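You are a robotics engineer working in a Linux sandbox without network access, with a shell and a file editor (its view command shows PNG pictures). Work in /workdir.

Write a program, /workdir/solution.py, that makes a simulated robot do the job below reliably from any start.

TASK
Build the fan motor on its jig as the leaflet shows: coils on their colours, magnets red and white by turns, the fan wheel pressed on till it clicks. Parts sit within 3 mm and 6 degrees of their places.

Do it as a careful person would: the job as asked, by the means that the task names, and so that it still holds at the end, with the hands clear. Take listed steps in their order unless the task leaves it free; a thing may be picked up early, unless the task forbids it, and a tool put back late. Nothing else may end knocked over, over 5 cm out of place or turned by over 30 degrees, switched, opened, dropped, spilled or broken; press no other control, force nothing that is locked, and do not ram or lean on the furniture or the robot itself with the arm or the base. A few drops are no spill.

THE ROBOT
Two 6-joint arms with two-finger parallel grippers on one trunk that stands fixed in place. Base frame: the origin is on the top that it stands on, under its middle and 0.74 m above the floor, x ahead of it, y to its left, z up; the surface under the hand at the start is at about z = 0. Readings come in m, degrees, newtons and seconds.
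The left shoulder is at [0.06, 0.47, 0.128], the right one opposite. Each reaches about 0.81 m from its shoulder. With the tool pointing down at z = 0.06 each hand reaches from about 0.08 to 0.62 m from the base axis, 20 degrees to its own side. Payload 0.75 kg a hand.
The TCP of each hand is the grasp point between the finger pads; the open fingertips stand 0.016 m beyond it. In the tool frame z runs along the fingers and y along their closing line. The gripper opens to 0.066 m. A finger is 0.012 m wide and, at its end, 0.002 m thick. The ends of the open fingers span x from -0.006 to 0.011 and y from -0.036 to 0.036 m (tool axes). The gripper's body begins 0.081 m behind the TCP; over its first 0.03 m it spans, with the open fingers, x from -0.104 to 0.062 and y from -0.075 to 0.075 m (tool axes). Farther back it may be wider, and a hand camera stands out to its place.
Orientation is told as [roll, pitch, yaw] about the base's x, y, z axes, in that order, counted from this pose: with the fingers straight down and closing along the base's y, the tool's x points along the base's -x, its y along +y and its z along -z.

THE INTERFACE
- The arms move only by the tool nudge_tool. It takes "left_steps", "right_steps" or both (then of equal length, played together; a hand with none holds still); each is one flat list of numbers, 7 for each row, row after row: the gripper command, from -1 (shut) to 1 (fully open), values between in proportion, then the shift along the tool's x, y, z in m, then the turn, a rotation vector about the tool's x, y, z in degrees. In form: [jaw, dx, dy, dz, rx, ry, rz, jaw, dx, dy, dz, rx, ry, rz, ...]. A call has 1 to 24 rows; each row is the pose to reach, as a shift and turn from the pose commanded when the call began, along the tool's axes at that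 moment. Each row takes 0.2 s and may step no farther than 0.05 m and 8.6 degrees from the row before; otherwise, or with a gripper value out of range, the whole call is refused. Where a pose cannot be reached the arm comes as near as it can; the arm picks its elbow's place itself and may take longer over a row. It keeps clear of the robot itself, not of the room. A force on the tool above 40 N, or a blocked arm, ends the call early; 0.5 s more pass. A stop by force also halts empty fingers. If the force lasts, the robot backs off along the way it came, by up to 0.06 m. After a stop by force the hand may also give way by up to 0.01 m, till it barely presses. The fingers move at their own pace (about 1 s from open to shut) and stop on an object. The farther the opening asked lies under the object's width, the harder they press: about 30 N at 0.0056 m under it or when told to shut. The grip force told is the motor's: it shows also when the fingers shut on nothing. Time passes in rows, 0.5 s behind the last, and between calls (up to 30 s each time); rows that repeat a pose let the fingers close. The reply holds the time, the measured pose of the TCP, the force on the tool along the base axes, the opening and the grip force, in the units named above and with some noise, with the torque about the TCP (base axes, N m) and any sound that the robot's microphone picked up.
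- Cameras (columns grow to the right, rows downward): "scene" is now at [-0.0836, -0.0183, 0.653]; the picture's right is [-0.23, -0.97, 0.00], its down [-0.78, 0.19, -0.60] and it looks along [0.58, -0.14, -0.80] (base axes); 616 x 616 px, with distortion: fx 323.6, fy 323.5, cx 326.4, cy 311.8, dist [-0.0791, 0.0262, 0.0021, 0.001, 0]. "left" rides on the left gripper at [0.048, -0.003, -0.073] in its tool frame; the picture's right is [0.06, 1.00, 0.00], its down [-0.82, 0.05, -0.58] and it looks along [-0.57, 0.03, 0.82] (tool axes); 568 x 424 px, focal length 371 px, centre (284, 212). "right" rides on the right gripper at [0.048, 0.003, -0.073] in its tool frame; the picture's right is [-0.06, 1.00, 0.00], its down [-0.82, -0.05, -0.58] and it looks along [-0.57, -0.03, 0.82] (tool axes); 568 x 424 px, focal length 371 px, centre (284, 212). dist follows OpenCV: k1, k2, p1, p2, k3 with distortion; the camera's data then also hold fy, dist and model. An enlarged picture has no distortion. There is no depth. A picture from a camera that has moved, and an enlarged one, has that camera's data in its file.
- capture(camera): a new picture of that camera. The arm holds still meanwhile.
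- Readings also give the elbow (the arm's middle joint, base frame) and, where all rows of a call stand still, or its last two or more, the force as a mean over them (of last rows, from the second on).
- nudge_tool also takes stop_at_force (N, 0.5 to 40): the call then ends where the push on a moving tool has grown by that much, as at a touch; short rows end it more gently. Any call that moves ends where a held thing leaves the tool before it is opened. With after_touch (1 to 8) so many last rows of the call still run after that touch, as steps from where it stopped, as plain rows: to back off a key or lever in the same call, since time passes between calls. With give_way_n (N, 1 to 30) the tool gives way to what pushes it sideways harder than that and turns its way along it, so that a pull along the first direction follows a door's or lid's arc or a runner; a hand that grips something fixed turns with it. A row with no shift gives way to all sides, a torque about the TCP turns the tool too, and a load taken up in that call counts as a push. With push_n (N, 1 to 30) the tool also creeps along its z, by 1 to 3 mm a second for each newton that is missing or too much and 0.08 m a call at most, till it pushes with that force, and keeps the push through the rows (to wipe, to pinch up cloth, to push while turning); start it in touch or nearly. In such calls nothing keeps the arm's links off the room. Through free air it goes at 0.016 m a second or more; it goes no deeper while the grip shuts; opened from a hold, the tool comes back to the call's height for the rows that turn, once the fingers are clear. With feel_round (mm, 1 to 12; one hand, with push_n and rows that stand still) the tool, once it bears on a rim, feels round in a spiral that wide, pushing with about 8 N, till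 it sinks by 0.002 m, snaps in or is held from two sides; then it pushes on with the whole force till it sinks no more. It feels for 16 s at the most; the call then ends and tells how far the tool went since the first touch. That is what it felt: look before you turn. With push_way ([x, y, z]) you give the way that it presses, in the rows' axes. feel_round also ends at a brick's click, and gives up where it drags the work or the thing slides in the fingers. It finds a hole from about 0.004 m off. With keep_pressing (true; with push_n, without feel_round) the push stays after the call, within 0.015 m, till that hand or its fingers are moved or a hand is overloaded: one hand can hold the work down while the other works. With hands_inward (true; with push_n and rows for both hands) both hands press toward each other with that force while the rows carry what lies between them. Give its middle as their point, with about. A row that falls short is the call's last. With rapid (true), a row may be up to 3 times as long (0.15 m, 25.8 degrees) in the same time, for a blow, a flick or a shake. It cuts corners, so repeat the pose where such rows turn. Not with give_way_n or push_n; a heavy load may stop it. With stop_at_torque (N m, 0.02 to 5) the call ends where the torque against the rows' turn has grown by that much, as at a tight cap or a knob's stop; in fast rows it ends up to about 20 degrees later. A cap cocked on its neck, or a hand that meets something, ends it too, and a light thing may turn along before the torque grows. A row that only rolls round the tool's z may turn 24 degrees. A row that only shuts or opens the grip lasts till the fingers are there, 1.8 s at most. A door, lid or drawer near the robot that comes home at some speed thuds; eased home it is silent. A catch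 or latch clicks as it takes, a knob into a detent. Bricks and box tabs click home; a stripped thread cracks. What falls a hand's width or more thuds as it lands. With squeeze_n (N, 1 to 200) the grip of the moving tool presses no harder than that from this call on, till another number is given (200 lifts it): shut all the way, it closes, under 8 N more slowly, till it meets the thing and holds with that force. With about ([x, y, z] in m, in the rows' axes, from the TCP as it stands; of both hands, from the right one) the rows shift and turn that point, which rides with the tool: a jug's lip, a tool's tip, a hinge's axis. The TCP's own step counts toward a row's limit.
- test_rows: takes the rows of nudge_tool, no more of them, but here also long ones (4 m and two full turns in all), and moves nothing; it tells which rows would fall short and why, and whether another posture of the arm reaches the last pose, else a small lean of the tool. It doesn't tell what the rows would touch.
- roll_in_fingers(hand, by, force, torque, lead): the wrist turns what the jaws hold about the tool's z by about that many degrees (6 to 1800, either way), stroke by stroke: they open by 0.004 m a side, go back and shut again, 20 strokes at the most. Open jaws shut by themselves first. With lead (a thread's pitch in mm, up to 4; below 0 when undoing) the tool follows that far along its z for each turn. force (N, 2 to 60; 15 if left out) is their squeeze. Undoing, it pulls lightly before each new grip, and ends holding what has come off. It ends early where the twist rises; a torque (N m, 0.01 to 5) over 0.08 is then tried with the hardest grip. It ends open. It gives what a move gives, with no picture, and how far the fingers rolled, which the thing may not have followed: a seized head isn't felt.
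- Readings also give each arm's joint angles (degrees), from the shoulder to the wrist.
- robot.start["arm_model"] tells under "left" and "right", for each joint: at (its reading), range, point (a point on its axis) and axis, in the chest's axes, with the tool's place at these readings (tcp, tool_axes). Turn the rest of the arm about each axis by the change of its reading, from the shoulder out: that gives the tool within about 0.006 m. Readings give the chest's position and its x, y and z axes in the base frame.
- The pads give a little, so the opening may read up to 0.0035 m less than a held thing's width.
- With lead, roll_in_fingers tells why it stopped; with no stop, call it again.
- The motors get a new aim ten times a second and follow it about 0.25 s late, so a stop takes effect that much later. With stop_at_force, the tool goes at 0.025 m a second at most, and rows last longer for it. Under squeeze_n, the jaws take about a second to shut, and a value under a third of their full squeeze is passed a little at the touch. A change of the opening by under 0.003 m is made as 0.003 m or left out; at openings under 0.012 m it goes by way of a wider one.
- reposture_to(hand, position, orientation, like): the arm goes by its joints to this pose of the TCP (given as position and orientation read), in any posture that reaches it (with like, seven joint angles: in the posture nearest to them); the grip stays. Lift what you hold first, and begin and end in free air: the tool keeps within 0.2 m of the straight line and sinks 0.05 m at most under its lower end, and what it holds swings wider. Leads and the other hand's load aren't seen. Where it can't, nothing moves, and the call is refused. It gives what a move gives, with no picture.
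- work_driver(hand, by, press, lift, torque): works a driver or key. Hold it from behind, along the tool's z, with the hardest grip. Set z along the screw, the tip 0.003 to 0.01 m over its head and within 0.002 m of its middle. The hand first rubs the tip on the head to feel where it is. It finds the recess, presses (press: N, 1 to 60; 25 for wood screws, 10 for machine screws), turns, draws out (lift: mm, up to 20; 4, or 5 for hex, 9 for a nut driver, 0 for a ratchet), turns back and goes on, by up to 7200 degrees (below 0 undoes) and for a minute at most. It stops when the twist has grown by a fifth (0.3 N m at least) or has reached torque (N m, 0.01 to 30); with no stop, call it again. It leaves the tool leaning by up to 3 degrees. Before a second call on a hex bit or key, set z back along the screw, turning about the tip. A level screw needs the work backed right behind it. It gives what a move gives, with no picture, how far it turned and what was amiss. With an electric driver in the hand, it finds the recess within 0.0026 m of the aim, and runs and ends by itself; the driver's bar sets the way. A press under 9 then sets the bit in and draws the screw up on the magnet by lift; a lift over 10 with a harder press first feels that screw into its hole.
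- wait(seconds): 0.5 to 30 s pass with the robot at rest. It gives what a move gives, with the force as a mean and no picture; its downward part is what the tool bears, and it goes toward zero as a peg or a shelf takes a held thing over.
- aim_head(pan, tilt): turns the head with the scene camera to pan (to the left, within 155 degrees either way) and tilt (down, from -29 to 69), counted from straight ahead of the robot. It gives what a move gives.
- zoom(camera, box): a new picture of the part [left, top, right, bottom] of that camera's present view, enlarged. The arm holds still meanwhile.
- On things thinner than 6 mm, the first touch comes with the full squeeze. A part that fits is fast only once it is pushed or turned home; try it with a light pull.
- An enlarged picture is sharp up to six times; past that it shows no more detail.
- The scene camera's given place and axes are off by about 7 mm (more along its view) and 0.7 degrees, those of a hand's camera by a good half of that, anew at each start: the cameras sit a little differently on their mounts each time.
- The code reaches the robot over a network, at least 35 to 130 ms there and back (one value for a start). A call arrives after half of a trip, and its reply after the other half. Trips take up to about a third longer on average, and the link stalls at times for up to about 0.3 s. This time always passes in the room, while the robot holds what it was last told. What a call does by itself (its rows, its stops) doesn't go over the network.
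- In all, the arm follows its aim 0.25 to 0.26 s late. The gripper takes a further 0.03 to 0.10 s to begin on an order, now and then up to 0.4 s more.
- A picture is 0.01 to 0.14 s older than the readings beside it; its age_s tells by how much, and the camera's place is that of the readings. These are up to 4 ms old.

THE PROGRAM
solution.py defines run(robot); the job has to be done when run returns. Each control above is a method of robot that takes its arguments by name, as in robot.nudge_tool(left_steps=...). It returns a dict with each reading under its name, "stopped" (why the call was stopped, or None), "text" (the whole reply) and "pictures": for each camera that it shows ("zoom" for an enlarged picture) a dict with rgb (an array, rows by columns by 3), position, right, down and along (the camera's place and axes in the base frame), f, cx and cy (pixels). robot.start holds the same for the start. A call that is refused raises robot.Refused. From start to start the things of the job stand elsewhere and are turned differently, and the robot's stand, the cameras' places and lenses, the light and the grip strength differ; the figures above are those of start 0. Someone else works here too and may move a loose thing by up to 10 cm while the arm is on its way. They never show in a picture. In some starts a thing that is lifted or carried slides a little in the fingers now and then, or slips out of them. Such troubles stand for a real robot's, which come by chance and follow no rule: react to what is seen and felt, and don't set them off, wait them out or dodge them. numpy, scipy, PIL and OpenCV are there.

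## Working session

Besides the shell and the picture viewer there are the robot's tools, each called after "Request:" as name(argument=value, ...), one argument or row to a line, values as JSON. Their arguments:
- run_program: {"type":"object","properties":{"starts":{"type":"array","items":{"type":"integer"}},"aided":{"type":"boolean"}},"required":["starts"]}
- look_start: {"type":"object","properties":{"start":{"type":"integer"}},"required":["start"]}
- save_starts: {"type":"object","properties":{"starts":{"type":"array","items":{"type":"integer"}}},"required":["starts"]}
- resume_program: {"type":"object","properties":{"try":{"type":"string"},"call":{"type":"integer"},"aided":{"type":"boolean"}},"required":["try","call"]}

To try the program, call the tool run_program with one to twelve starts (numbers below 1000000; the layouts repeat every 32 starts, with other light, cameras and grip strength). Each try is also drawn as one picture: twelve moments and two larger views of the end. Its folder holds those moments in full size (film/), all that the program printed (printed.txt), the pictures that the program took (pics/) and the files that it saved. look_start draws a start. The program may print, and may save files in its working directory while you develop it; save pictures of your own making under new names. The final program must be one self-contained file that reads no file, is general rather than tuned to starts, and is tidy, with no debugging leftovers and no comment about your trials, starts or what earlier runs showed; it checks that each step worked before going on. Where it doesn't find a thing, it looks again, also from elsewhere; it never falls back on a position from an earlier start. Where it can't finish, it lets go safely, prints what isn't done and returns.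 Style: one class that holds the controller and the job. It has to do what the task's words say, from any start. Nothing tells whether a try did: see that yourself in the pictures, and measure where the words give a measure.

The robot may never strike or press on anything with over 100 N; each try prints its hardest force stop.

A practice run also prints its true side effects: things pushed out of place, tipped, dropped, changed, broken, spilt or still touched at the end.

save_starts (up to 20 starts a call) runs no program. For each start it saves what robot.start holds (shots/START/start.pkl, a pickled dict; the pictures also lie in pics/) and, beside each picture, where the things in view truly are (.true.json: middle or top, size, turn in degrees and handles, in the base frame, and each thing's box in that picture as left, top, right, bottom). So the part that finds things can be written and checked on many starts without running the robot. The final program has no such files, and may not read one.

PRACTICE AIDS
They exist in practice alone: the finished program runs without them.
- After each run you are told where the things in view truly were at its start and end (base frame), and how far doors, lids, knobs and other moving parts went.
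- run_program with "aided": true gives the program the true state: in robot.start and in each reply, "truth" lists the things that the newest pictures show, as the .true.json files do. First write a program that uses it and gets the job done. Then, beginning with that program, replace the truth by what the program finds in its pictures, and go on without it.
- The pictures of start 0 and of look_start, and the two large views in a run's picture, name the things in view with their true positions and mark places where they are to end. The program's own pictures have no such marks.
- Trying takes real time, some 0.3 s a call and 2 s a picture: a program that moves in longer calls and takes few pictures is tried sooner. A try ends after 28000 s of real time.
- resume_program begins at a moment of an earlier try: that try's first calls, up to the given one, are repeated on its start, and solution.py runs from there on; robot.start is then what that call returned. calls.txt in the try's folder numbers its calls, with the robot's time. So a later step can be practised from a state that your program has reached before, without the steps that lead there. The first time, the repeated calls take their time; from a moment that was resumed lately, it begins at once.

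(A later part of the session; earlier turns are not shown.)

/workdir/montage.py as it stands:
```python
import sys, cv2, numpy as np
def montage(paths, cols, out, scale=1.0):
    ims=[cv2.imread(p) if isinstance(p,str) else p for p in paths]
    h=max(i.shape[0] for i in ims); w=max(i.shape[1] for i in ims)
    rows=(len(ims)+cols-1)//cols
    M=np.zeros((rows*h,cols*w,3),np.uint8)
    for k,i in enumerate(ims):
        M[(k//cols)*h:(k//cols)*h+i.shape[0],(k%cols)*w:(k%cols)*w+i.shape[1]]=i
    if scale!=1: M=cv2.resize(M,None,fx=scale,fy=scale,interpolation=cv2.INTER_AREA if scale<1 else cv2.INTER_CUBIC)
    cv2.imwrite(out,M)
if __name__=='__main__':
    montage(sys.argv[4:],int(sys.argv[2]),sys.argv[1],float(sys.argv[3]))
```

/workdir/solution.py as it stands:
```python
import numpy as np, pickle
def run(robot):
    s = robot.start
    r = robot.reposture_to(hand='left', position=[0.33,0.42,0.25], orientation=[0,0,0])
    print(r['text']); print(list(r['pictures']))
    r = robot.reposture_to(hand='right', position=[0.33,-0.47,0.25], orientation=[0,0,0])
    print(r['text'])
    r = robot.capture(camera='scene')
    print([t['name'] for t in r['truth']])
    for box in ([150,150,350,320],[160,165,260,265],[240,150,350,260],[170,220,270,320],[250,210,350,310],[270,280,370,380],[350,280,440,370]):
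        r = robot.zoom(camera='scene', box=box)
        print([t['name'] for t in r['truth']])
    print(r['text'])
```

Request:
run_program(
  starts=[0],
  aided=true,
)

```text
start 0: the program ran to its end; ended at 5 s after 10 calls; force stops 0; side effects: none; picture: runs/003_start0/film.png
truly, at the start (base frame, m): stator board middle [0.17, -0.012, 0.017], turned 92.0 degrees; red coil middle [0.341, 0.045, 0.008], turned -57.0 degrees; yellow coil middle [0.444, 0.068, 0.008], turned -79.0 degrees; blue coil middle [0.307, 0.183, 0.008], turned 11.0 degrees; red coil middle [0.291, 0.229, 0.008], turned -114.0 degrees; yellow coil middle [0.352, 0.147, 0.008], turned 53.0 degrees; blue coil middle [0.245, 0.194, 0.008], turned -102.0 degrees; red coil middle [0.486, 0.287, 0.008], turned 32.0 degrees; yellow coil middle [0.233, 0.296, 0.008], turned -66.0 degrees; blue coil middle [0.318, 0.335, 0.008], turned -37.0 degrees; double row bearing middle [0.349, 0.29, 0.006], turned 116.0 degrees; rotor disc middle [0.136, -0.235, 0.014], turned 36.0 degrees; red magnet middle [0.166, -0.342, 0.007], turned 170.0 degrees; white magnet middle [0.169, -0.536, 0.007], turned -168.0 degrees; red magnet middle [0.21, -0.417, 0.007], turned -76.0 degrees; white magnet middle [0.277, -0.397, 0.007], turned -77.0 degrees
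truly, at the end (base frame, m): stator board middle [0.17, -0.012, 0.017], turned 92.0 degrees; red coil middle [0.341, 0.045, 0.008], turned -57.0 degrees; yellow coil middle [0.444, 0.068, 0.008], turned -79.0 degrees; blue coil middle [0.307, 0.183, 0.008], turned 11.0 degrees; red coil middle [0.291, 0.229, 0.008], turned -114.0 degrees; yellow coil middle [0.352, 0.147, 0.008], turned 53.0 degrees; blue coil middle [0.245, 0.194, 0.008], turned -102.0 degrees; red coil middle [0.486, 0.287, 0.008], turned 32.0 degrees; yellow coil middle [0.233, 0.296, 0.008], turned -66.0 degrees; blue coil middle [0.318, 0.335, 0.008], turned -37.0 degrees; double row bearing middle [0.349, 0.29, 0.006], turned 116.0 degrees; rotor disc middle [0.136, -0.235, 0.014], turned 36.0 degrees; red magnet middle [0.166, -0.342, 0.007], turned 170.0 degrees; white magnet middle [0.169, -0.536, 0.007], turned -168.0 degrees; red magnet middle [0.21, -0.417, 0.007], turned -76.0 degrees; white magnet middle [0.277, -0.397, 0.007], turned -77.0 degrees
6, 0.02, 0.06]
left_finger_gap: 0.0659
left_gripper_force: 0.1
left_joint angles: [10.7, -14.9, 0.0, 102.8, 0.1, 93.4, 10.5]
left_elbow: [0.041, 0.474, 0.4331]
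right_position: [0.332, -0.4687, 0.2451]
right_orientation: [0.1, 0.9, 0.2]
right_force: [4.4, 0.0, 1.3]
right_ft_torque: [-0.04, -0.08, -0.05]
right_finger_gap: 0.0659
right_gripper_force: 0.1
right_joint angles: [0.2, -15.8, 0.0, 103.5, 0.1, 93.2, 0.0]
right_elbow: [0.0352, -0.47, 0.433]
chest position: [0.0, -0.0001, 0.128]
chest axes: [[1.0, -0.0001, 0.0], [0.0001, 1.0, 0.0], [0.0, 0.0, 1.0]]
head pan, tilt: [-13.5, 53.4]
['stator board', 'red coil', 'yellow coil', 'blue coil', 'red coil', 'yellow coil', 'blue coil', 'red coil', 'yellow coil', 'blue coil', 'double row bearing', 'rotor disc', 'red magnet', 'white magnet', 'red magnet', 'white magnet']
['stator board', 'red coil', 'yellow coil', 'blue coil', 'red coil', 'yellow coil', 'blue coil', 'red coil', 'yellow coil', 'blue coil', 'double row bearing', 'rotor disc', 'red magnet', 'white magnet', 'red magnet', 'white magnet']
['stator board', 'red coil', 'yellow coil', 'blue coil', 'red coil', 'yellow coil', 'blue coil', 'red coil', 'yellow coil', 'blue coil', 'double row bearing', 'rotor disc', 'red magnet', 'white magnet', 'red magnet', 'white magnet']
['stator board', 'red coil', 'yellow coil', 'blue coil', 'red coil', 'yellow coil', 'blue coil', 'red coil', 'yellow coil', 'blue coil', 'double row bearing', 'rotor disc', 'red magnet', 'white magnet', 'red magnet', 'white magnet']
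['stator board', 'red coil', 'yellow coil', 'blue coil', 'red coil', 'yellow coil', 'blue coil', 'red coil', 'yellow coil', 'blue coil', 'double row bearing', 'rotor disc', 'red magnet', 'white magnet', 'red magnet', 'white magnet']
['stator board', 'red coil', 'yellow coil', 'blue coil', 'red coil', 'yellow coil', 'blue coil', 'red coil', 'yellow coil', 'blue coil', 'double row bearing', 'rotor disc', 'red magnet', 'white magnet', 'red magnet', 'white magnet']
['stator board', 'red coil', 'yellow coil', 'blue coil', 'red coil', 'yellow coil', 'blue coil', 'red coil', 'yellow coil', 'blue coil', 'double row bearing', 'rotor disc', 'red magnet', 'white magnet', 'red magnet', 'white magnet']
['stator board', 'red coil', 'yellow coil', 'blue coil', 'red coil', 'yellow coil', 'blue coil', 'red coil', 'yellow coil', 'blue coil', 'double row bearing', 'rotor disc', 'red magnet', 'white magnet', 'red magnet', 'white magnet']
6.76 times; it has an f, cx and cy of its own
```

```bash
cd /workdir; ls runs/003_start0/pics; head -30 runs/003_start0/printed.txt; P=runs/003_start0/pics; python3 montage.py tmp/m.png 2 1.0 $P/*3_zoom.png $P/*4_zoom.png $P/*5_zoom.png $P/*6_zoom.png
```

```text
000_left.json
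000_left.png
000_right.json
000_right.png
000_scene.json
000_scene.png
003_scene.json
003_scene.png
004_zoom.json
004_zoom.png
005_zoom.json
005_zoom.png
006_zoom.json
006_zoom.png
007_zoom.json
007_zoom.png
008_zoom.json
008_zoom.png
009_zoom.json
009_zoom.png
010_zoom.json
010_zoom.png
clock: 1.6
left_position: [0.3319, 0.4179, 0.2454]
left_orientation: [0.1, 1.1, -0.1]
left_force: [3.1, -1.3, 2.5]
left_ft_torque: [-0.04, 0.05, 0.04]
left_finger_gap: 0.0659
left_gripper_force: 0.0
left_joint angles: [10.8, -14.8, 0.0, 102.5, 0.1, 93.4, 10.7]
left_elbow: [0.041, 0.474, 0.4331]
right_position: [0.3568, -0.2153, 0.2148]
right_orientation: [-0.6, 0.9, 0.3]
right_force: [0.5, -0.3, 0.6]
right_ft_torque: [0.02, 0.06, 0.01]
right_finger_gap: 0.0659
right_gripper_force: 0.0
right_joint angles: [40.5, 6.9, 0.0, 83.9, 0.1, 90.4, 40.1]
right_elbow: [0.132, -0.408, 0.4189]
chest position: [0.0, -0.0001, 0.128]
chest axes: [[1.0, 0.0001, 0.0], [-0.0001, 1.0, 0.0], [0.0, 0.0, 1.0]]
head pan, tilt: [-13.5, 53.4]
[]
clock: 3.3
left_position: [0.3309, 0.4183, 0.2454]
left_orientation: [0.1, 1.2, -0.2]
left_force: [3.2, -1.9, 2.7]
left_ft_torque: [-0.06, 0.02, 0.06]
left_finger_gap: 0.0659
left_gripper_force: 0.1
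left_joint angles: [10.7, -14.9, 0.0, 102.8, 0.1, 93.4, 10.5]
left_elbow: [0.041, 0.474, 0.4331][ WARN:0@0.010] global loadsave.cpp:275 findDecoder imread_('runs/003_start0/pics/*3_zoom.png'): can't open/read file: check file path/integrity
Traceback (most recent call last):
  File "/workdir/montage.py", line 12, in <module>
    montage(sys.argv[4:],int(sys.argv[2]),sys.argv[1],float(sys.argv[3]))
    ~~~~~~~^^^^^^^^^^^^^^^^^^^^^^^^^^^^^^^^^^^^^^^^^^^^^^^^^^^^^^^^^^^^^^
  File "/workdir/montage.py", line 4, in montage
    h=max(i.shape[0] for i in ims); w=max(i.shape[1] for i in ims)
  File "/workdir/montage.py", line 4, in <genexpr>
    h=max(i.shape[0] for i in ims); w=max(i.shape[1] for i in ims)
          ^^^^^^^
AttributeError: 'NoneType' object has no attribute 'shape'
```

View /workdir/tmp/m.png

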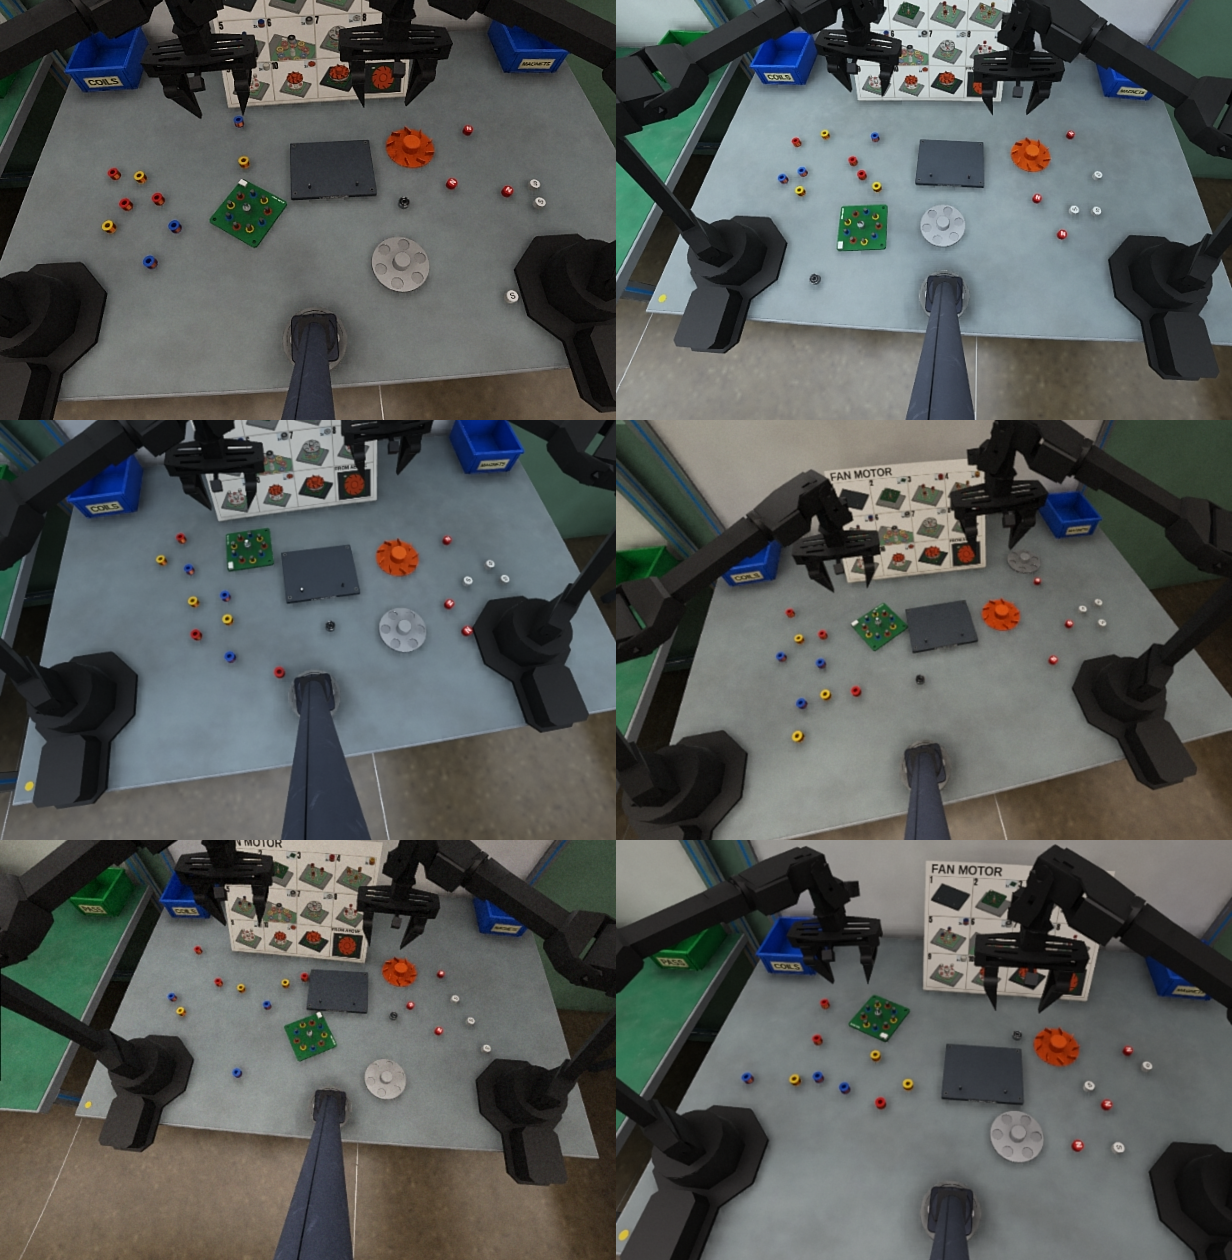

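```bash
cd /workdir; P=runs/003_start0/pics; python3 montage.py tmp/m.png 2 1.0 $P/005_zoom.png $P/006_zoom.png $P/007_zoom.png $P/008_zoom.png;  python3 montage.py tmp/m2.png 2 1.0 $P/009_zoom.png $P/010_zoom.png
```

```text
(no output)
```

View /workdir/tmp/m.png

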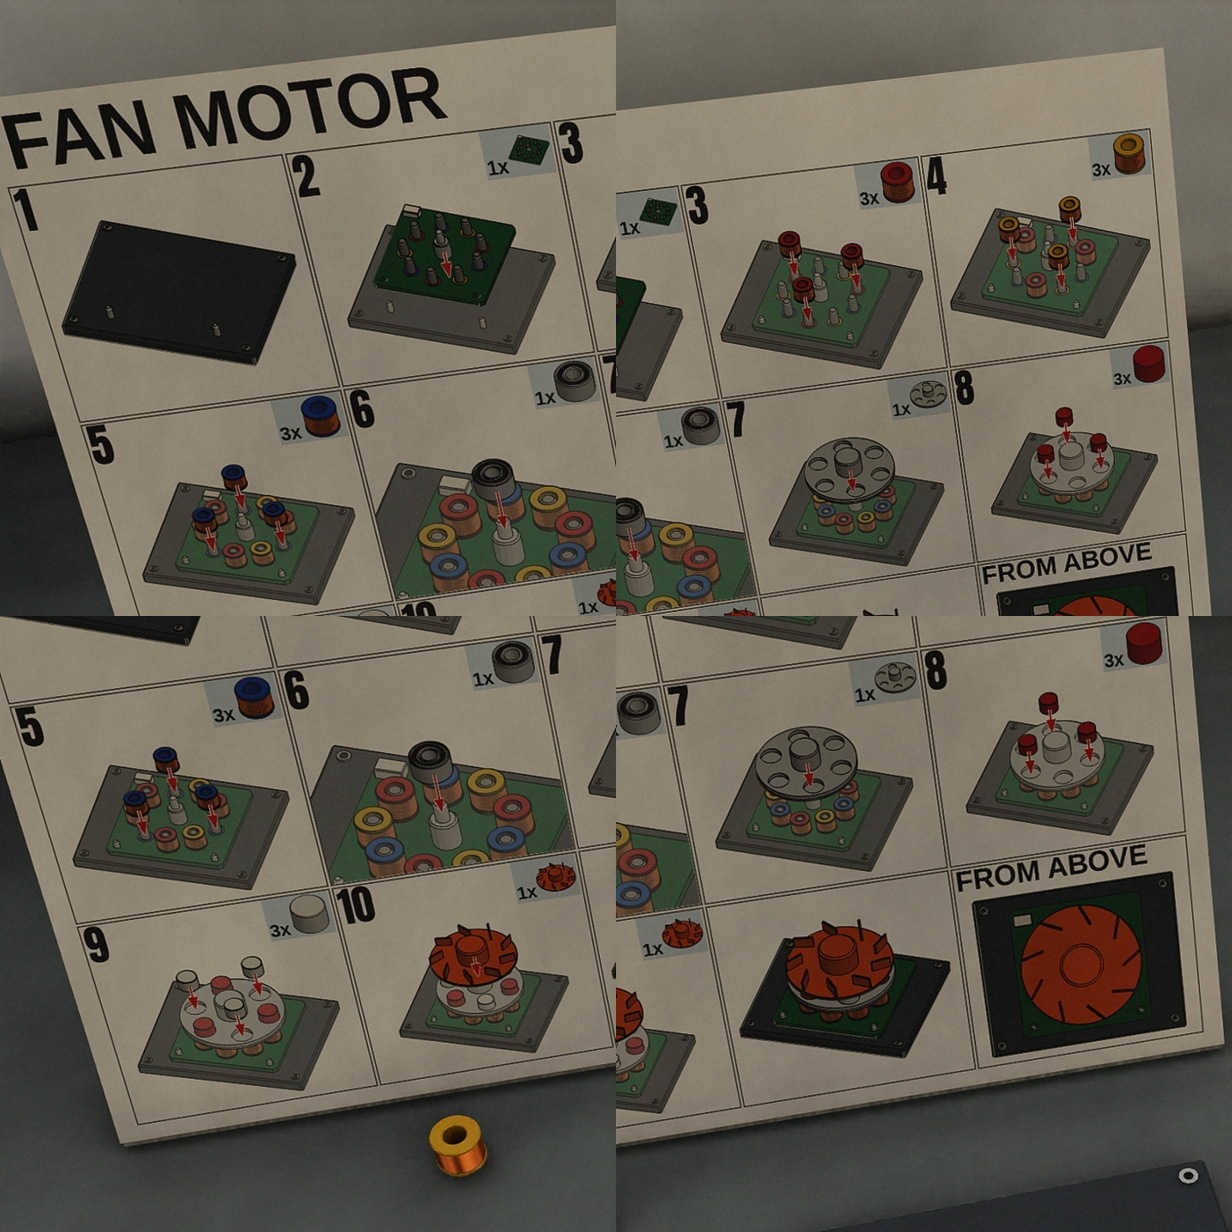

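View /workdir/tmp/m2.png

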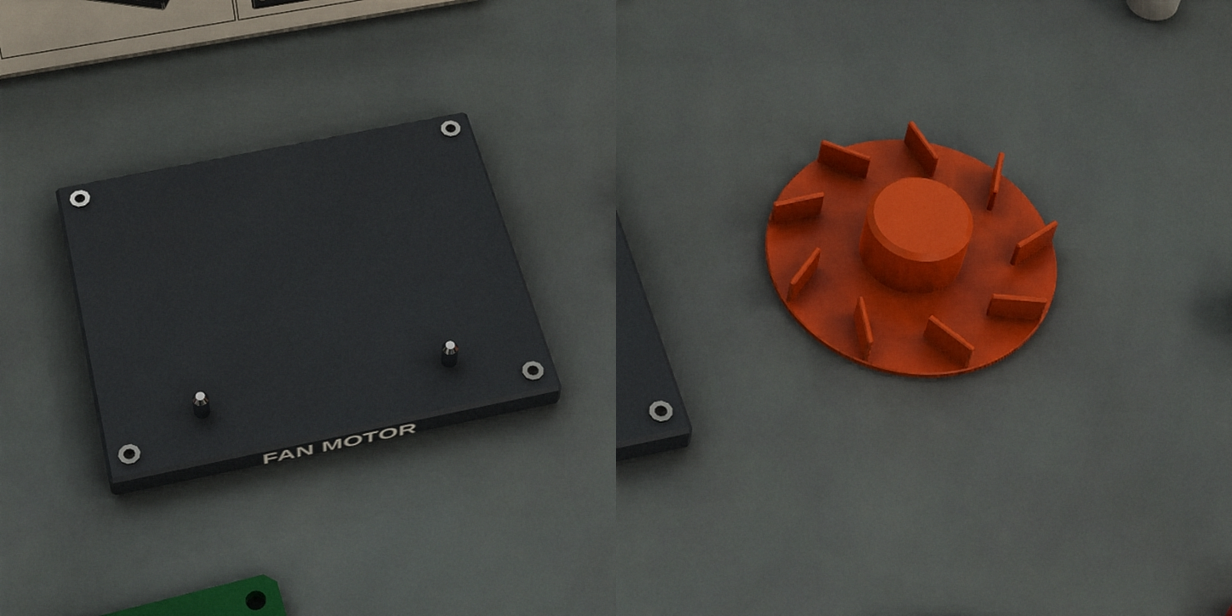

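```bash
cd /workdir; cat > geo.py <<'EOF'
import numpy as np, cv2, json, pickle
from scipy.spatial.transform import Rotation as Rot
class Cam:
    def __init__(s,p):
        s.rgb=p.get('rgb'); s.p=np.array(p['position'],float)
        R=np.array([p['right'],p['down'],p['along']],float).T
        u,_,vt=np.linalg.svd(R); s.R=u@vt
        s.f=p['f']; s.fy=p.get('fy',p['f']); s.cx=p['cx']; s.cy=p['cy']
        s.dist=np.array(p.get('dist',[0,0,0,0,0]),float)
        s.K=np.array([[s.f,0,s.cx],[0,s.fy,s.cy],[0,0,1]])
    def proj(s,P):
        P=np.asarray(P,float); q=(P.reshape(-1,3)-s.p)@s.R
        uv,_=cv2.projectPoints(q,np.zeros(3),np.zeros(3),s.K,s.dist)
        return uv.reshape(P.shape[:-1]+(2,))
    def ray(s,uv):
        uv=np.asarray(uv,float); n=cv2.undistortPoints(uv.reshape(-1,1,2),s.K,s.dist).reshape(-1,2)
        return (np.c_[n,np.ones(len(n))]@s.R.T).reshape(uv.shape[:-1]+(3,))
    def back(s,uv,z):
        d=s.ray(uv); t=(z-s.p[2])/d[...,2]
        return s.p+d*t[...,None]
    def ortho(s,x0,x1,y0,y1,z,res):
        xs=np.arange(x1,x0,-res); ys=np.arange(y1,y0,-res)
        X,Y=np.meshgrid(xs,ys,indexing='ij')
        uv=s.proj(np.stack([X,Y,np.full_like(X,z)],-1)).astype(np.float32)
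        return cv2.remap(s.rgb,uv[...,0],uv[...,1],cv2.INTER_CUBIC)
def load(path):
    d=json.load(open(path+'.json')); d['rgb']=cv2.imread(path+'.png')[...,::-1].copy(); return Cam(d)
EOF
python3 - <<'EOF'
from geo import *
from montage import montage
ims=[]
for s in range(12):
    d=pickle.load(open(f'shots/{s}/start.pkl','rb'))
    c=Cam(d['pictures']['scene'])
    o=c.ortho(-0.05,0.75,-0.7,0.7,0.0,0.003)[...,::-1].copy()
    for sy in (0.47,-0.47):
        cv2.circle(o,(int((0.7-sy)/0.003),int((0.75-0.06)/0.003)),int(0.59/0.003),(0,255,255),1)
    cv2.putText(o,str(s),(5,20),0,0.7,(255,255,255),2)
    ims.append(o)
    t=json.load(open(f'shots/{s}/pics/000_scene.true.json'))
    print(s,{x['name']:x['size'] for x in t['things'] if x['name'] in('stator board','red coil','double row bearing','rotor disc','red magnet')})
montage(ims,3,'tmp/m.png')
EOF
```

```text
0 {'stator board': [0.112, 0.112, 0.034], 'red coil': [0.021, 0.02, 0.016], 'double row bearing': [0.022, 0.021, 0.012], 'rotor disc': [0.104, 0.105, 0.027], 'red magnet': [0.02, 0.02, 0.014]}
1 {'stator board': [0.112, 0.112, 0.034], 'red coil': [0.021, 0.02, 0.016], 'double row bearing': [0.022, 0.021, 0.012], 'rotor disc': [0.104, 0.105, 0.027], 'red magnet': [0.02, 0.02, 0.014]}
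2 {'stator board': [0.112, 0.112, 0.034], 'red coil': [0.021, 0.02, 0.016], 'double row bearing': [0.022, 0.021, 0.012], 'rotor disc': [0.104, 0.105, 0.027], 'red magnet': [0.02, 0.02, 0.014]}
3 {'stator board': [0.112, 0.112, 0.034], 'red coil': [0.021, 0.02, 0.016], 'double row bearing': [0.022, 0.021, 0.012], 'rotor disc': [0.104, 0.105, 0.027], 'red magnet': [0.02, 0.02, 0.014]}
4 {'stator board': [0.112, 0.112, 0.034], 'red coil': [0.021, 0.02, 0.016], 'double row bearing': [0.022, 0.021, 0.012], 'rotor disc': [0.104, 0.105, 0.027], 'red magnet': [0.02, 0.02, 0.014]}
5 {'stator board': [0.112, 0.112, 0.034], 'red coil': [0.021, 0.02, 0.016], 'double row bearing': [0.022, 0.021, 0.012], 'rotor disc': [0.104, 0.105, 0.027], 'red magnet': [0.02, 0.02, 0.014]}
6 {'stator board': [0.112, 0.112, 0.034], 'red coil': [0.021, 0.02, 0.016], 'double row bearing': [0.022, 0.021, 0.012], 'rotor disc': [0.104, 0.105, 0.027], 'red magnet': [0.02, 0.02, 0.014]}
7 {'stator board': [0.112, 0.112, 0.034], 'red coil': [0.021, 0.02, 0.016], 'double row bearing': [0.022, 0.021, 0.012], 'rotor disc': [0.104, 0.105, 0.027], 'red magnet': [0.02, 0.02, 0.014]}
8 {'stator board': [0.112, 0.112, 0.034], 'red coil': [0.021, 0.02, 0.016], 'double row bearing': [0.022, 0.021, 0.012], 'rotor disc': [0.104, 0.105, 0.027], 'red magnet': [0.02, 0.02, 0.014]}
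9 {'stator board': [0.112, 0.112, 0.034], 'red coil': [0.021, 0.02, 0.016], 'double row bearing': [0.022, 0.021, 0.012], 'rotor disc': [0.104, 0.105, 0.027], 'red magnet': [0.02, 0.02, 0.014]}
10 {'stator board': [0.112, 0.112, 0.034], 'red coil': [0.021, 0.02, 0.016], 'double row bearing': [0.022, 0.021, 0.012], 'rotor disc': [0.104, 0.105, 0.027], 'red magnet': [0.02, 0.02, 0.014]}
11 {'stator board': [0.112, 0.112, 0.034], 'red coil': [0.021, 0.02, 0.016], 'double row bearing': [0.022, 0.021, 0.012], 'rotor disc': [0.104, 0.105, 0.027], 'red magnet': [0.02, 0.02, 0.014]}
```

View /workdir/tmp/m.png

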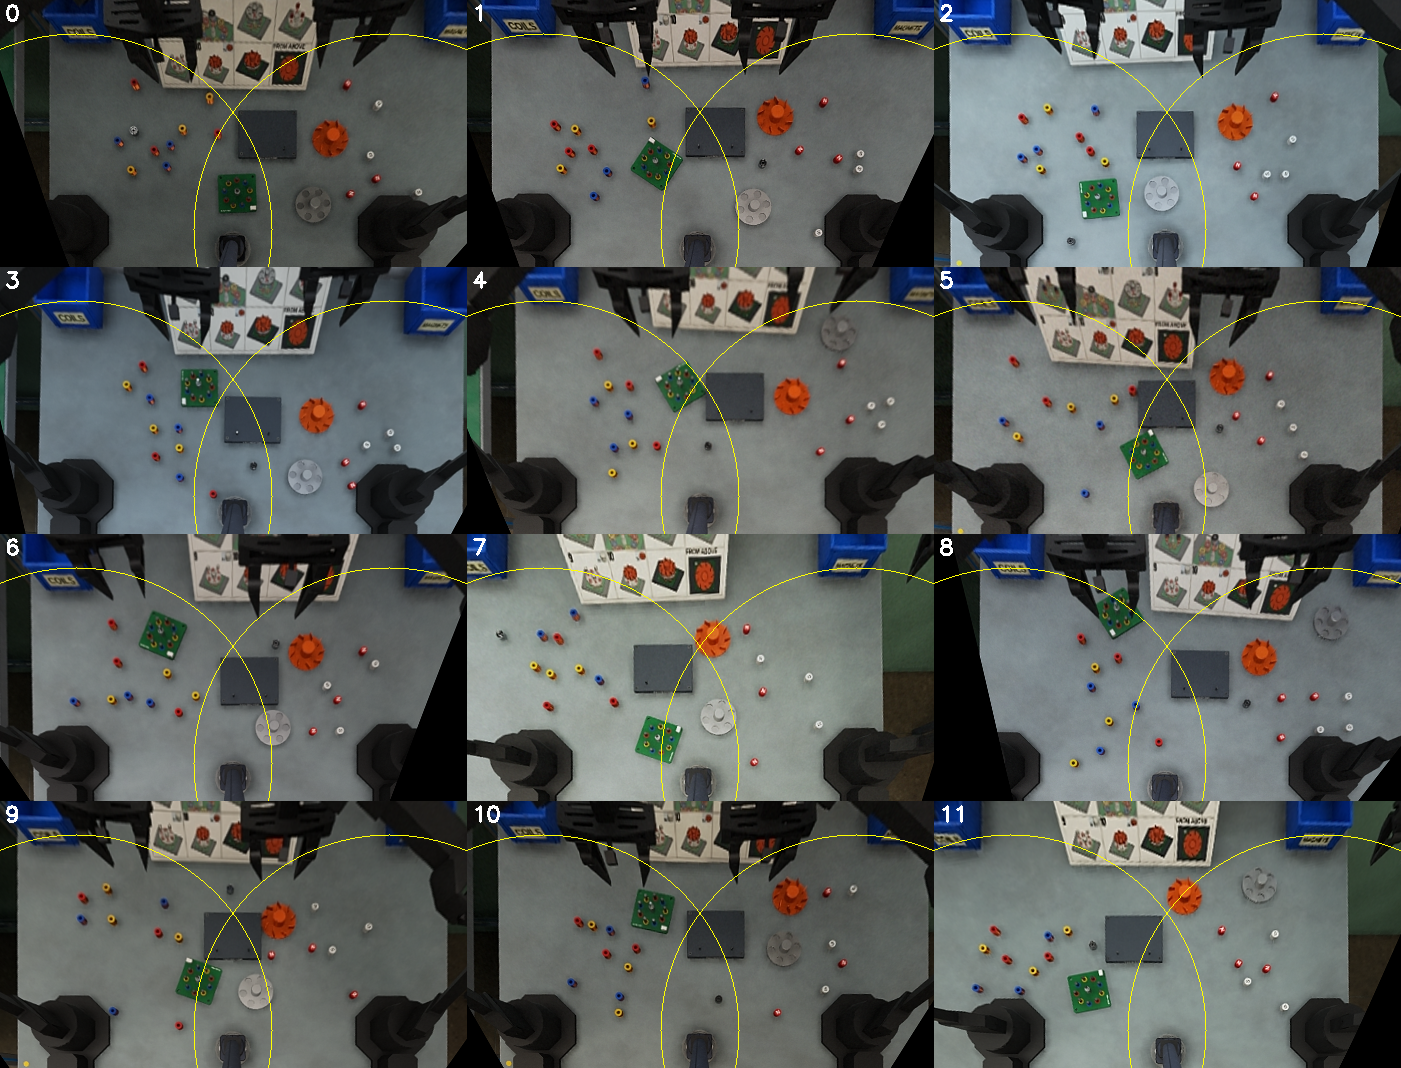

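```bash
cd /workdir; cat > explib.py <<'EOF'
import numpy as np, pickle, time
from scipy.spatial.transform import Rotation as Rot
R0=np.diag([-1.,1,-1])
def rpy2R(o): return Rot.from_euler('xyz',o,degrees=True).as_matrix()@R0
def R2rpy(R): return Rot.from_matrix(R@R0).as_euler('xyz',degrees=True)
def aim(h,a=0): return rpy2R([0,-a,h])
LOG=[]
def strip(r):
    d={k:v for k,v in r.items() if k not in('pictures','text')}
    d['pictures']={k:{a:b for a,b in v.items() if a!='rgb'} for k,v in r['pictures'].items()}
    return d
class Arm:
    def __init__(s,robot,side):
        s.robot=robot; s.side=side; s.jaw=1.0; s.read(robot.start); s.cp=s.p.copy(); s.cR=s.R.copy()
    def read(s,r):
        s.r=r; s.p=np.array(r[s.side+'_position']); s.R=rpy2R(r[s.side+'_orientation']); s.q=np.array(r[s.side+'_joint angles'])
    def log(s,what,r,**kw):
        s.read(r); LOG.append(dict(n=len(LOG)+1,what=what,side=s.side,cp=s.cp.copy(),cR=s.cR.copy(),jaw=s.jaw,r=strip(r),**kw)); return r
    def repo(s,p,R):
        r=s.robot.reposture_to(hand=s.side,position=[float(x) for x in p],orientation=[float(x) for x in R2rpy(R)])
        s.cp=np.array(p,float); s.cR=R.copy(); return s.log('repo',r)
    def rows(s,poses):
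        out=[]
        for j,p,R in poses:
            out+=[j]+list(s.cR.T@(p-s.cp))+list(Rot.from_matrix(s.cR.T@R).as_rotvec(degrees=True))
        return [float(x) for x in out]
    def play(s,poses,**kw):
        r=s.robot.nudge_tool(**{s.side+'_steps':s.rows(poses)},**kw)
        s.jaw,s.cp,s.cR=poses[-1]; return s.log('move',r)
    def go(s,p=None,R=None,jaw=None,step=0.04,hold=0,**kw):
        p=s.cp if p is None else np.array(p,float); R=s.cR if R is None else R; jaw=s.jaw if jaw is None else jaw
        rv=Rot.from_matrix(s.cR.T@R).as_rotvec()
        n=int(max(1,np.ceil(np.linalg.norm(p-s.cp)/step),np.ceil(np.degrees(np.linalg.norm(rv))/8)))
        poses=[(jaw,s.cp+(p-s.cp)*k/n,s.cR@Rot.from_rotvec(rv*k/n).as_matrix()) for k in range(1,n+1)]
        poses+=[poses[-1]]*hold
        for i in range(0,len(poses),24): r=s.play(poses[i:i+24],**kw)
        return r
    def cap(s,cam=None,tag=''): return s.log('cap',s.robot.capture(camera=cam or s.side),tag=tag)
    def zoom(s,box,cam=None,tag=''): return s.log('zoom',s.robot.zoom(camera=cam or s.side,box=[int(b) for b in box]),tag=tag)
    def err(s):
        return 'dp %s dr %s'%(np.round((s.p-s.cp)*1000,1),np.round(Rot.from_matrix(s.R@s.cR.T).as_rotvec(degrees=True),1))
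def save(): pickle.dump(LOG,open('log.pkl','wb'))
EOF
cat > e1.py <<'EOF'
def run(robot):
    L=Arm(robot,'left'); Rr=Arm(robot,'right')
    Rr.repo([0.33,-0.47,0.25],aim(0))
    L.repo([0.25,0.1,0.15],aim(-60))
    B=np.array([0.17,-0.012,0])
    t=time.time()
    for h,a,z,back in [(-77,0,0.12,0.05),(-77,0,0.07,0.0),(-77,15,0.07,0.0),(-77,30,0.07,0.0),(-110,0,0.10,0.04),(-150,0,0.10,0.04),(-150,-15,0.11,0.0),(-100,-20,0.12,0.0)]:
        d=np.array([np.cos(np.radians(h)),np.sin(np.radians(h)),0])
        r=L.go(B-back*d+[0,0,z],aim(h,a),hold=1)
        print(h,a,z,L.err(),L.q,r['stopped'],list(r['pictures']))
        L.cap(tag='board')
    print(r['text'])
    L.go([0.25,0.2,0.12],aim(-50))
    for j in (1,0.5,0,-0.4,-1):
        r=L.go(jaw=j); print(j,r['left_finger_gap']); L.cap(tag='fingers')
    L.go(jaw=1)
    L.go([0.33,0.40,0.2],aim(0))
    for P,h,a in [([0.33,-0.1,0.13],55,0),([0.30,-0.15,0.13],55,0),([0.29,-0.1,0.11],10,-10),([0.33,-0.29,0.09],35,0),([0.30,-0.30,0.09],35,0),([0.136,-0.235,0.08],72,0),([0.136,-0.26,0.10],40,0)]:
        r=Rr.go(P,aim(h,a),hold=1); print(P,Rr.err(),Rr.q,r['stopped']); Rr.cap()
    print(time.time()-t)
    save()
EOF
cat explib.py e1.py > solution.py
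```

```text
(no output)
```

Request:
run_program(
  starts=[0],
)

```text
start 0: the program crashed; ended at 5 s after 4 calls; force stops 0; side effects: none; picture: runs/004_start0/film.png
truly, at the start (base frame, m): stator board middle [0.17, -0.012, 0.017], turned 92.0 degrees; red coil middle [0.341, 0.045, 0.008], turned -57.0 degrees; yellow coil middle [0.444, 0.068, 0.008], turned -79.0 degrees; blue coil middle [0.307, 0.183, 0.008], turned 11.0 degrees; red coil middle [0.291, 0.229, 0.008], turned -114.0 degrees; yellow coil middle [0.352, 0.147, 0.008], turned 53.0 degrees; blue coil middle [0.245, 0.194, 0.008], turned -102.0 degrees; red coil middle [0.486, 0.287, 0.008], turned 32.0 degrees; yellow coil middle [0.233, 0.296, 0.008], turned -66.0 degrees; blue coil middle [0.318, 0.335, 0.008], turned -37.0 degrees; double row bearing middle [0.349, 0.29, 0.006], turned 116.0 degrees; rotor disc middle [0.136, -0.235, 0.014], turned 36.0 degrees; red magnet middle [0.166, -0.342, 0.007], turned 170.0 degrees; white magnet middle [0.169, -0.536, 0.007], turned -168.0 degrees; red magnet middle [0.21, -0.417, 0.007], turned -76.0 degrees; white magnet middle [0.277, -0.397, 0.007], turned -77.0 degrees
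truly, at the end (base frame, m): stator board middle [0.17, -0.012, 0.017], turned 92.0 degrees; yellow coil middle [0.444, 0.068, 0.008], turned -79.0 degrees; blue coil middle [0.245, 0.194, 0.008], turned -102.0 degrees; red coil middle [0.486, 0.287, 0.008], turned 32.0 degrees; yellow coil middle [0.233, 0.296, 0.008], turned -66.0 degrees; rotor disc middle [0.136, -0.235, 0.014], turned 36.0 degrees; red magnet middle [0.166, -0.342, 0.007], turned 170.0 degrees; white magnet middle [0.169, -0.536, 0.007], turned -168.0 degrees; red magnet middle [0.21, -0.417, 0.007], turned -76.0 degrees; white magnet middle [0.277, -0.397, 0.007], turned -77.0 degrees; red magnet middle [0.484, -0.332, 0.007], turned -51.0 degrees; white magnet middle [0.424, -0.42, 0.007], turned 54.0 degrees; fan wheel middle [0.33, -0.285, 0.013], turned -64.0 degrees; fan motor leaflet middle [0.573, -0.004, 0.133], turned -91.0 degrees
-77 0 0.12 dp [ 0.6  8.1 -9.8] dr [1.3 0.4 0.3] [76.8 18.9  0.  87.2  0.1 75.4  0. ] None []
Traceback (most recent call last):
  File "solution.py", line 53, in run
    L.cap(tag='board')
    ~~~~~^^^^^^^^^^^^^
  File "solution.py", line 38, in cap
    def cap(s,cam=None,tag=''): return s.log('cap',s.robot.capture(camera=cam or s.side),tag=tag)
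                                       ~~~~~^^^^^^^^^^^^^^^^^^^^^^^^^^^^^^^^^^^^^^^^^^^^^^^^^^^^^
  File "solution.py", line 18, in log
    s.read(r); LOG.append(dict(n=len(LOG)+1,what=what,side=s.side,cp=s.cp.copy(),cR=s.cR.copy(),jaw=s.jaw,r=strip(r),**kw)); return r
    ~~~~~~^^^
  File "solution.py", line 16, in read
    s.r=r; s.p=np.array(r[s.side+'_position']); s.R=rpy2R(r[s.side+'_orientation']); s.q=np.array(r[s.side+'_joint angles'])
                        ~^^^^^^^^^^^^^^^^^^^^
KeyError: 'left_position'
```

```bash
cd /workdir; python3 - <<'EOF'
s=open('explib.py').read()
s=s.replace("        s.r=r; s.p=","        if s.side+'_position' not in r: return\n        s.r=r; s.p=")
open('explib.py','w').write(s)
EOF
cat explib.py e1.py > solution.py
```

```text
(no output)
```

Request:
run_program(
  starts=[0],
  aided=true,
)

```text
start 0: the program ran to its end; ended at 43 s after 45 calls; force stops 0; side effects: none; picture: runs/005_start0/film.png
truly, at the start (base frame, m): stator board middle [0.17, -0.012, 0.017], turned 92.0 degrees; red coil middle [0.341, 0.045, 0.008], turned -57.0 degrees; yellow coil middle [0.444, 0.068, 0.008], turned -79.0 degrees; blue coil middle [0.307, 0.183, 0.008], turned 11.0 degrees; red coil middle [0.291, 0.229, 0.008], turned -114.0 degrees; yellow coil middle [0.352, 0.147, 0.008], turned 53.0 degrees; blue coil middle [0.245, 0.194, 0.008], turned -102.0 degrees; red coil middle [0.486, 0.287, 0.008], turned 32.0 degrees; yellow coil middle [0.233, 0.296, 0.008], turned -66.0 degrees; blue coil middle [0.318, 0.335, 0.008], turned -37.0 degrees; double row bearing middle [0.349, 0.29, 0.006], turned 116.0 degrees; rotor disc middle [0.136, -0.235, 0.014], turned 36.0 degrees; red magnet middle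 [0.166, -0.342, 0.007], turned 170.0 degrees; white magnet middle [0.169, -0.536, 0.007], turned -168.0 degrees; red magnet middle [0.21, -0.417, 0.007], turned -76.0 degrees; white magnet middle [0.277, -0.397, 0.007], turned -77.0 degrees
truly, at the end (base frame, m): stator board middle [0.153, 0.078, 0.017], turned 90.0 degrees; red coil middle [0.341, 0.045, 0.008], turned -57.0 degrees; yellow coil middle [0.444, 0.068, 0.008], turned -79.0 degrees; blue coil middle [0.307, 0.183, 0.008], turned 11.0 degrees; red coil middle [0.291, 0.229, 0.008], turned -114.0 degrees; yellow coil middle [0.352, 0.147, 0.008], turned 53.0 degrees; blue coil middle [0.245, 0.194, 0.008], turned -102.0 degrees; red coil middle [0.486, 0.287, 0.008], turned 32.0 degrees; yellow coil middle [0.233, 0.296, 0.008], turned -66.0 degrees; blue coil middle [0.318, 0.335, 0.008], turned -37.0 degrees; double row bearing middle [0.349, 0.29, 0.006], turned 116.0 degrees; rotor disc middle [0.136, -0.235, 0.014], turned 36.0 degrees; red magnet middle [0.166, -0.342, 0.007], turned 170.0 degrees; white magnet middle [0.169, -0.536, 0.007], turned -168.0 degrees; red magnet middle [0.21, -0.417, 0.007], turned -76.0 degrees; red magnet middle [0.484, -0.332, 0.007], turned -51.0 degrees
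-77 0 0.12 dp [ 0.6  8.1 -9.8] dr [1.3 0.4 0.3] [76.8 18.9  0.  87.2  0.1 75.4  0. ] None []
-77 0 0.07 dp [ -0.1   8.2 -10.1] dr [1.4 0.4 0.3] [76.9 31.3  0.  77.   0.1 73.3  0.1] None []
-77 15 0.07 dp [  1.3   4.6 -17.6] dr [2.3 0.5 0.3] [76.9 24.   0.  91.7  0.  51.6  0.2] None []
-77 30 0.07 dp [  1.4   5.  -15.3] dr [2.1 0.4 0.3] [ 76.9  17.3   0.  106.2  -0.4  28.6   0.5] None []
-110 0 0.1 dp [-3.1  6.  -8.8] dr [1.2 0.5 0. ] [ 74.5  23.2   0.   84.1   0.2  74.  -35.6] None []
-150 0 0.1 dp [ -4.2   5.  -11. ] dr [ 1.4  0.4 -0.1] [ 72.9  27.9   0.   76.9   0.   76.7 -77.2] None []
-150 -15 0.11 dp [-1.9  4.3 -7.6] dr [ 1.4  0.5 -0.3] [ 82.7  33.8   0.   65.7 -13.6  87.9 -66.4] None []
-100 -20 0.12 dp [-2.7  3.2 -8. ] dr [ 1.3  0.2 -0.6] [ 80.2  46.5   0.   42.2  -7.4 111.3 -22. ] None []
clock: 16.8
left_position: [0.1673, -0.0088, 0.112]
left_orientation: [-0.5, 21.2, -100.8]
left_force: [-1.5, 10.1, -1.8]
left_ft_torque: [-0.05, -0.05, -0.05]
left_finger_gap: 0.0659
left_gripper_force: 0.0
left_joint angles: [80.2, 46.5, 0.0, 42.2, -7.4, 111.3, -22.0]
left_elbow: [0.1041, 0.2152, 0.291]
right_position: [0.3304, -0.4693, 0.245]
right_orientation: [0.1, 1.0, 0.1]
right_force: [1.9, 0.1, 0.3]
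right_ft_torque: [0.02, -0.04, -0.01]
right_finger_gap: 0.0659
right_gripper_force: 0.2
right_joint angles: [0.1, -16.0, 0.0, 103.8, 0.1, 93.3, -0.1]
right_elbow: [0.034, -0.47, 0.4329]
left joints allow a turn about the tool's z of: [150.0, -190.0]
chest position: [0.0, -0.0001, 0.128]
chest axes: [[1.0, 0.0, 0.0], [0.0, 1.0, 0.0], [0.0, 0.0, 1.0]]
head pan, tilt: [-13.5, 53.4]
1 0.0659
0.5 0.05
0 0.0329
-0.4 0.02
-1 0.0
[0.33, -0.1, 0.13] dp [-1.  -6.8 -7.8] dr [-0.9  0.8 -0.7] [53.4 21.1  0.  81.4  0.1 78.9 -1. ] None
[0.3, -0.15, 0.13] dp [ -1.1   0.  -11.2] dr [-1.4  1.3 -0.1] [53.2 11.9  0.  95.7  0.1 74.3 -1.8] None
[0.29, -0.1, 0.11] dp [ 0.5 -4.6 -8.4] dr [-1.   0.6  0.1] [54.5 23.   0.  83.1  6.9 82.4 43. ] None
[0.33, -0.29, 0.09] dp [-1.4 -0.9 -6.5] dr [-0.7  1.1 -0.1] [ 33.7   0.9   0.  117.7   0.   62.7  -1.2] None
[0.3, -0.3, 0.09] dp [-1.9 -3.7 -4. ] dr [-0.7  1.1 -0.1] [ 34.9  -4.9   0.  124.2   0.   62.1   0. ] None
[0.136, -0.235, 0.08] dp [ 1.3 -3.6 -4. ] dr [-0.7  0.3 -0.1] [ 7.140e+01 -1.270e+01  0.000e+00  1.345e+02  1.000e-01  5.910e+01
 -6.000e-01] None
[0.136, -0.26, 0.1] dp [-2.1 -0.3 -3.1] dr [-0.5  0.3  0.7] [ 7.050e+01 -1.950e+01  0.000e+00  1.361e+02  1.000e-01  6.410e+01
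  2.970e+01] None
27.904757261276245
```

```bash
cd /workdir; P=runs/005_start0/pics; ls $P | grep png | tr '\n' ' '; python3 montage.py tmp/m.png 3 0.8 $P/004_left.png $P/006_left.png $P/008_left.png $P/010_left.png $P/012_left.png $P/014_left.png $P/016_left.png $P/018_left.png; ls runs/005_start0
```

```text
000_left.png 000_right.png 000_scene.png 004_left.png 007_left.png 009_left.png 011_left.png 013_left.png 016_left.png 018_left.png 021_left.png 024_left.png 026_left.png 029_left.png 031_left.png 033_left.png 038_right.png 040_right.png 043_right.png 045_right.png 047_right.png 050_right.png 052_right.png calls.txt
film
film.png
log.pkl
pics
printed.txt
solution.py[ WARN:0@0.021] global loadsave.cpp:275 findDecoder imread_('runs/005_start0/pics/006_left.png'): can't open/read file: check file path/integrity
[ WARN:0@0.021] global loadsave.cpp:275 findDecoder imread_('runs/005_start0/pics/008_left.png'): can't open/read file: check file path/integrity
[ WARN:0@0.021] global loadsave.cpp:275 findDecoder imread_('runs/005_start0/pics/010_left.png'): can't open/read file: check file path/integrity
[ WARN:0@0.021] global loadsave.cpp:275 findDecoder imread_('runs/005_start0/pics/012_left.png'): can't open/read file: check file path/integrity
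[ WARN:0@0.021] global loadsave.cpp:275 findDecoder imread_('runs/005_start0/pics/014_left.png'): can't open/read file: check file path/integrity
Traceback (most recent call last):
  File "/workdir/montage.py", line 12, in <module>
    montage(sys.argv[4:],int(sys.argv[2]),sys.argv[1],float(sys.argv[3]))
    ~~~~~~~^^^^^^^^^^^^^^^^^^^^^^^^^^^^^^^^^^^^^^^^^^^^^^^^^^^^^^^^^^^^^^
  File "/workdir/montage.py", line 4, in montage
    h=max(i.shape[0] for i in ims); w=max(i.shape[1] for i in ims)
  File "/workdir/montage.py", line 4, in <genexpr>
    h=max(i.shape[0] for i in ims); w=max(i.shape[1] for i in ims)
          ^^^^^^^
AttributeError: 'NoneType' object has no attribute 'shape'
```

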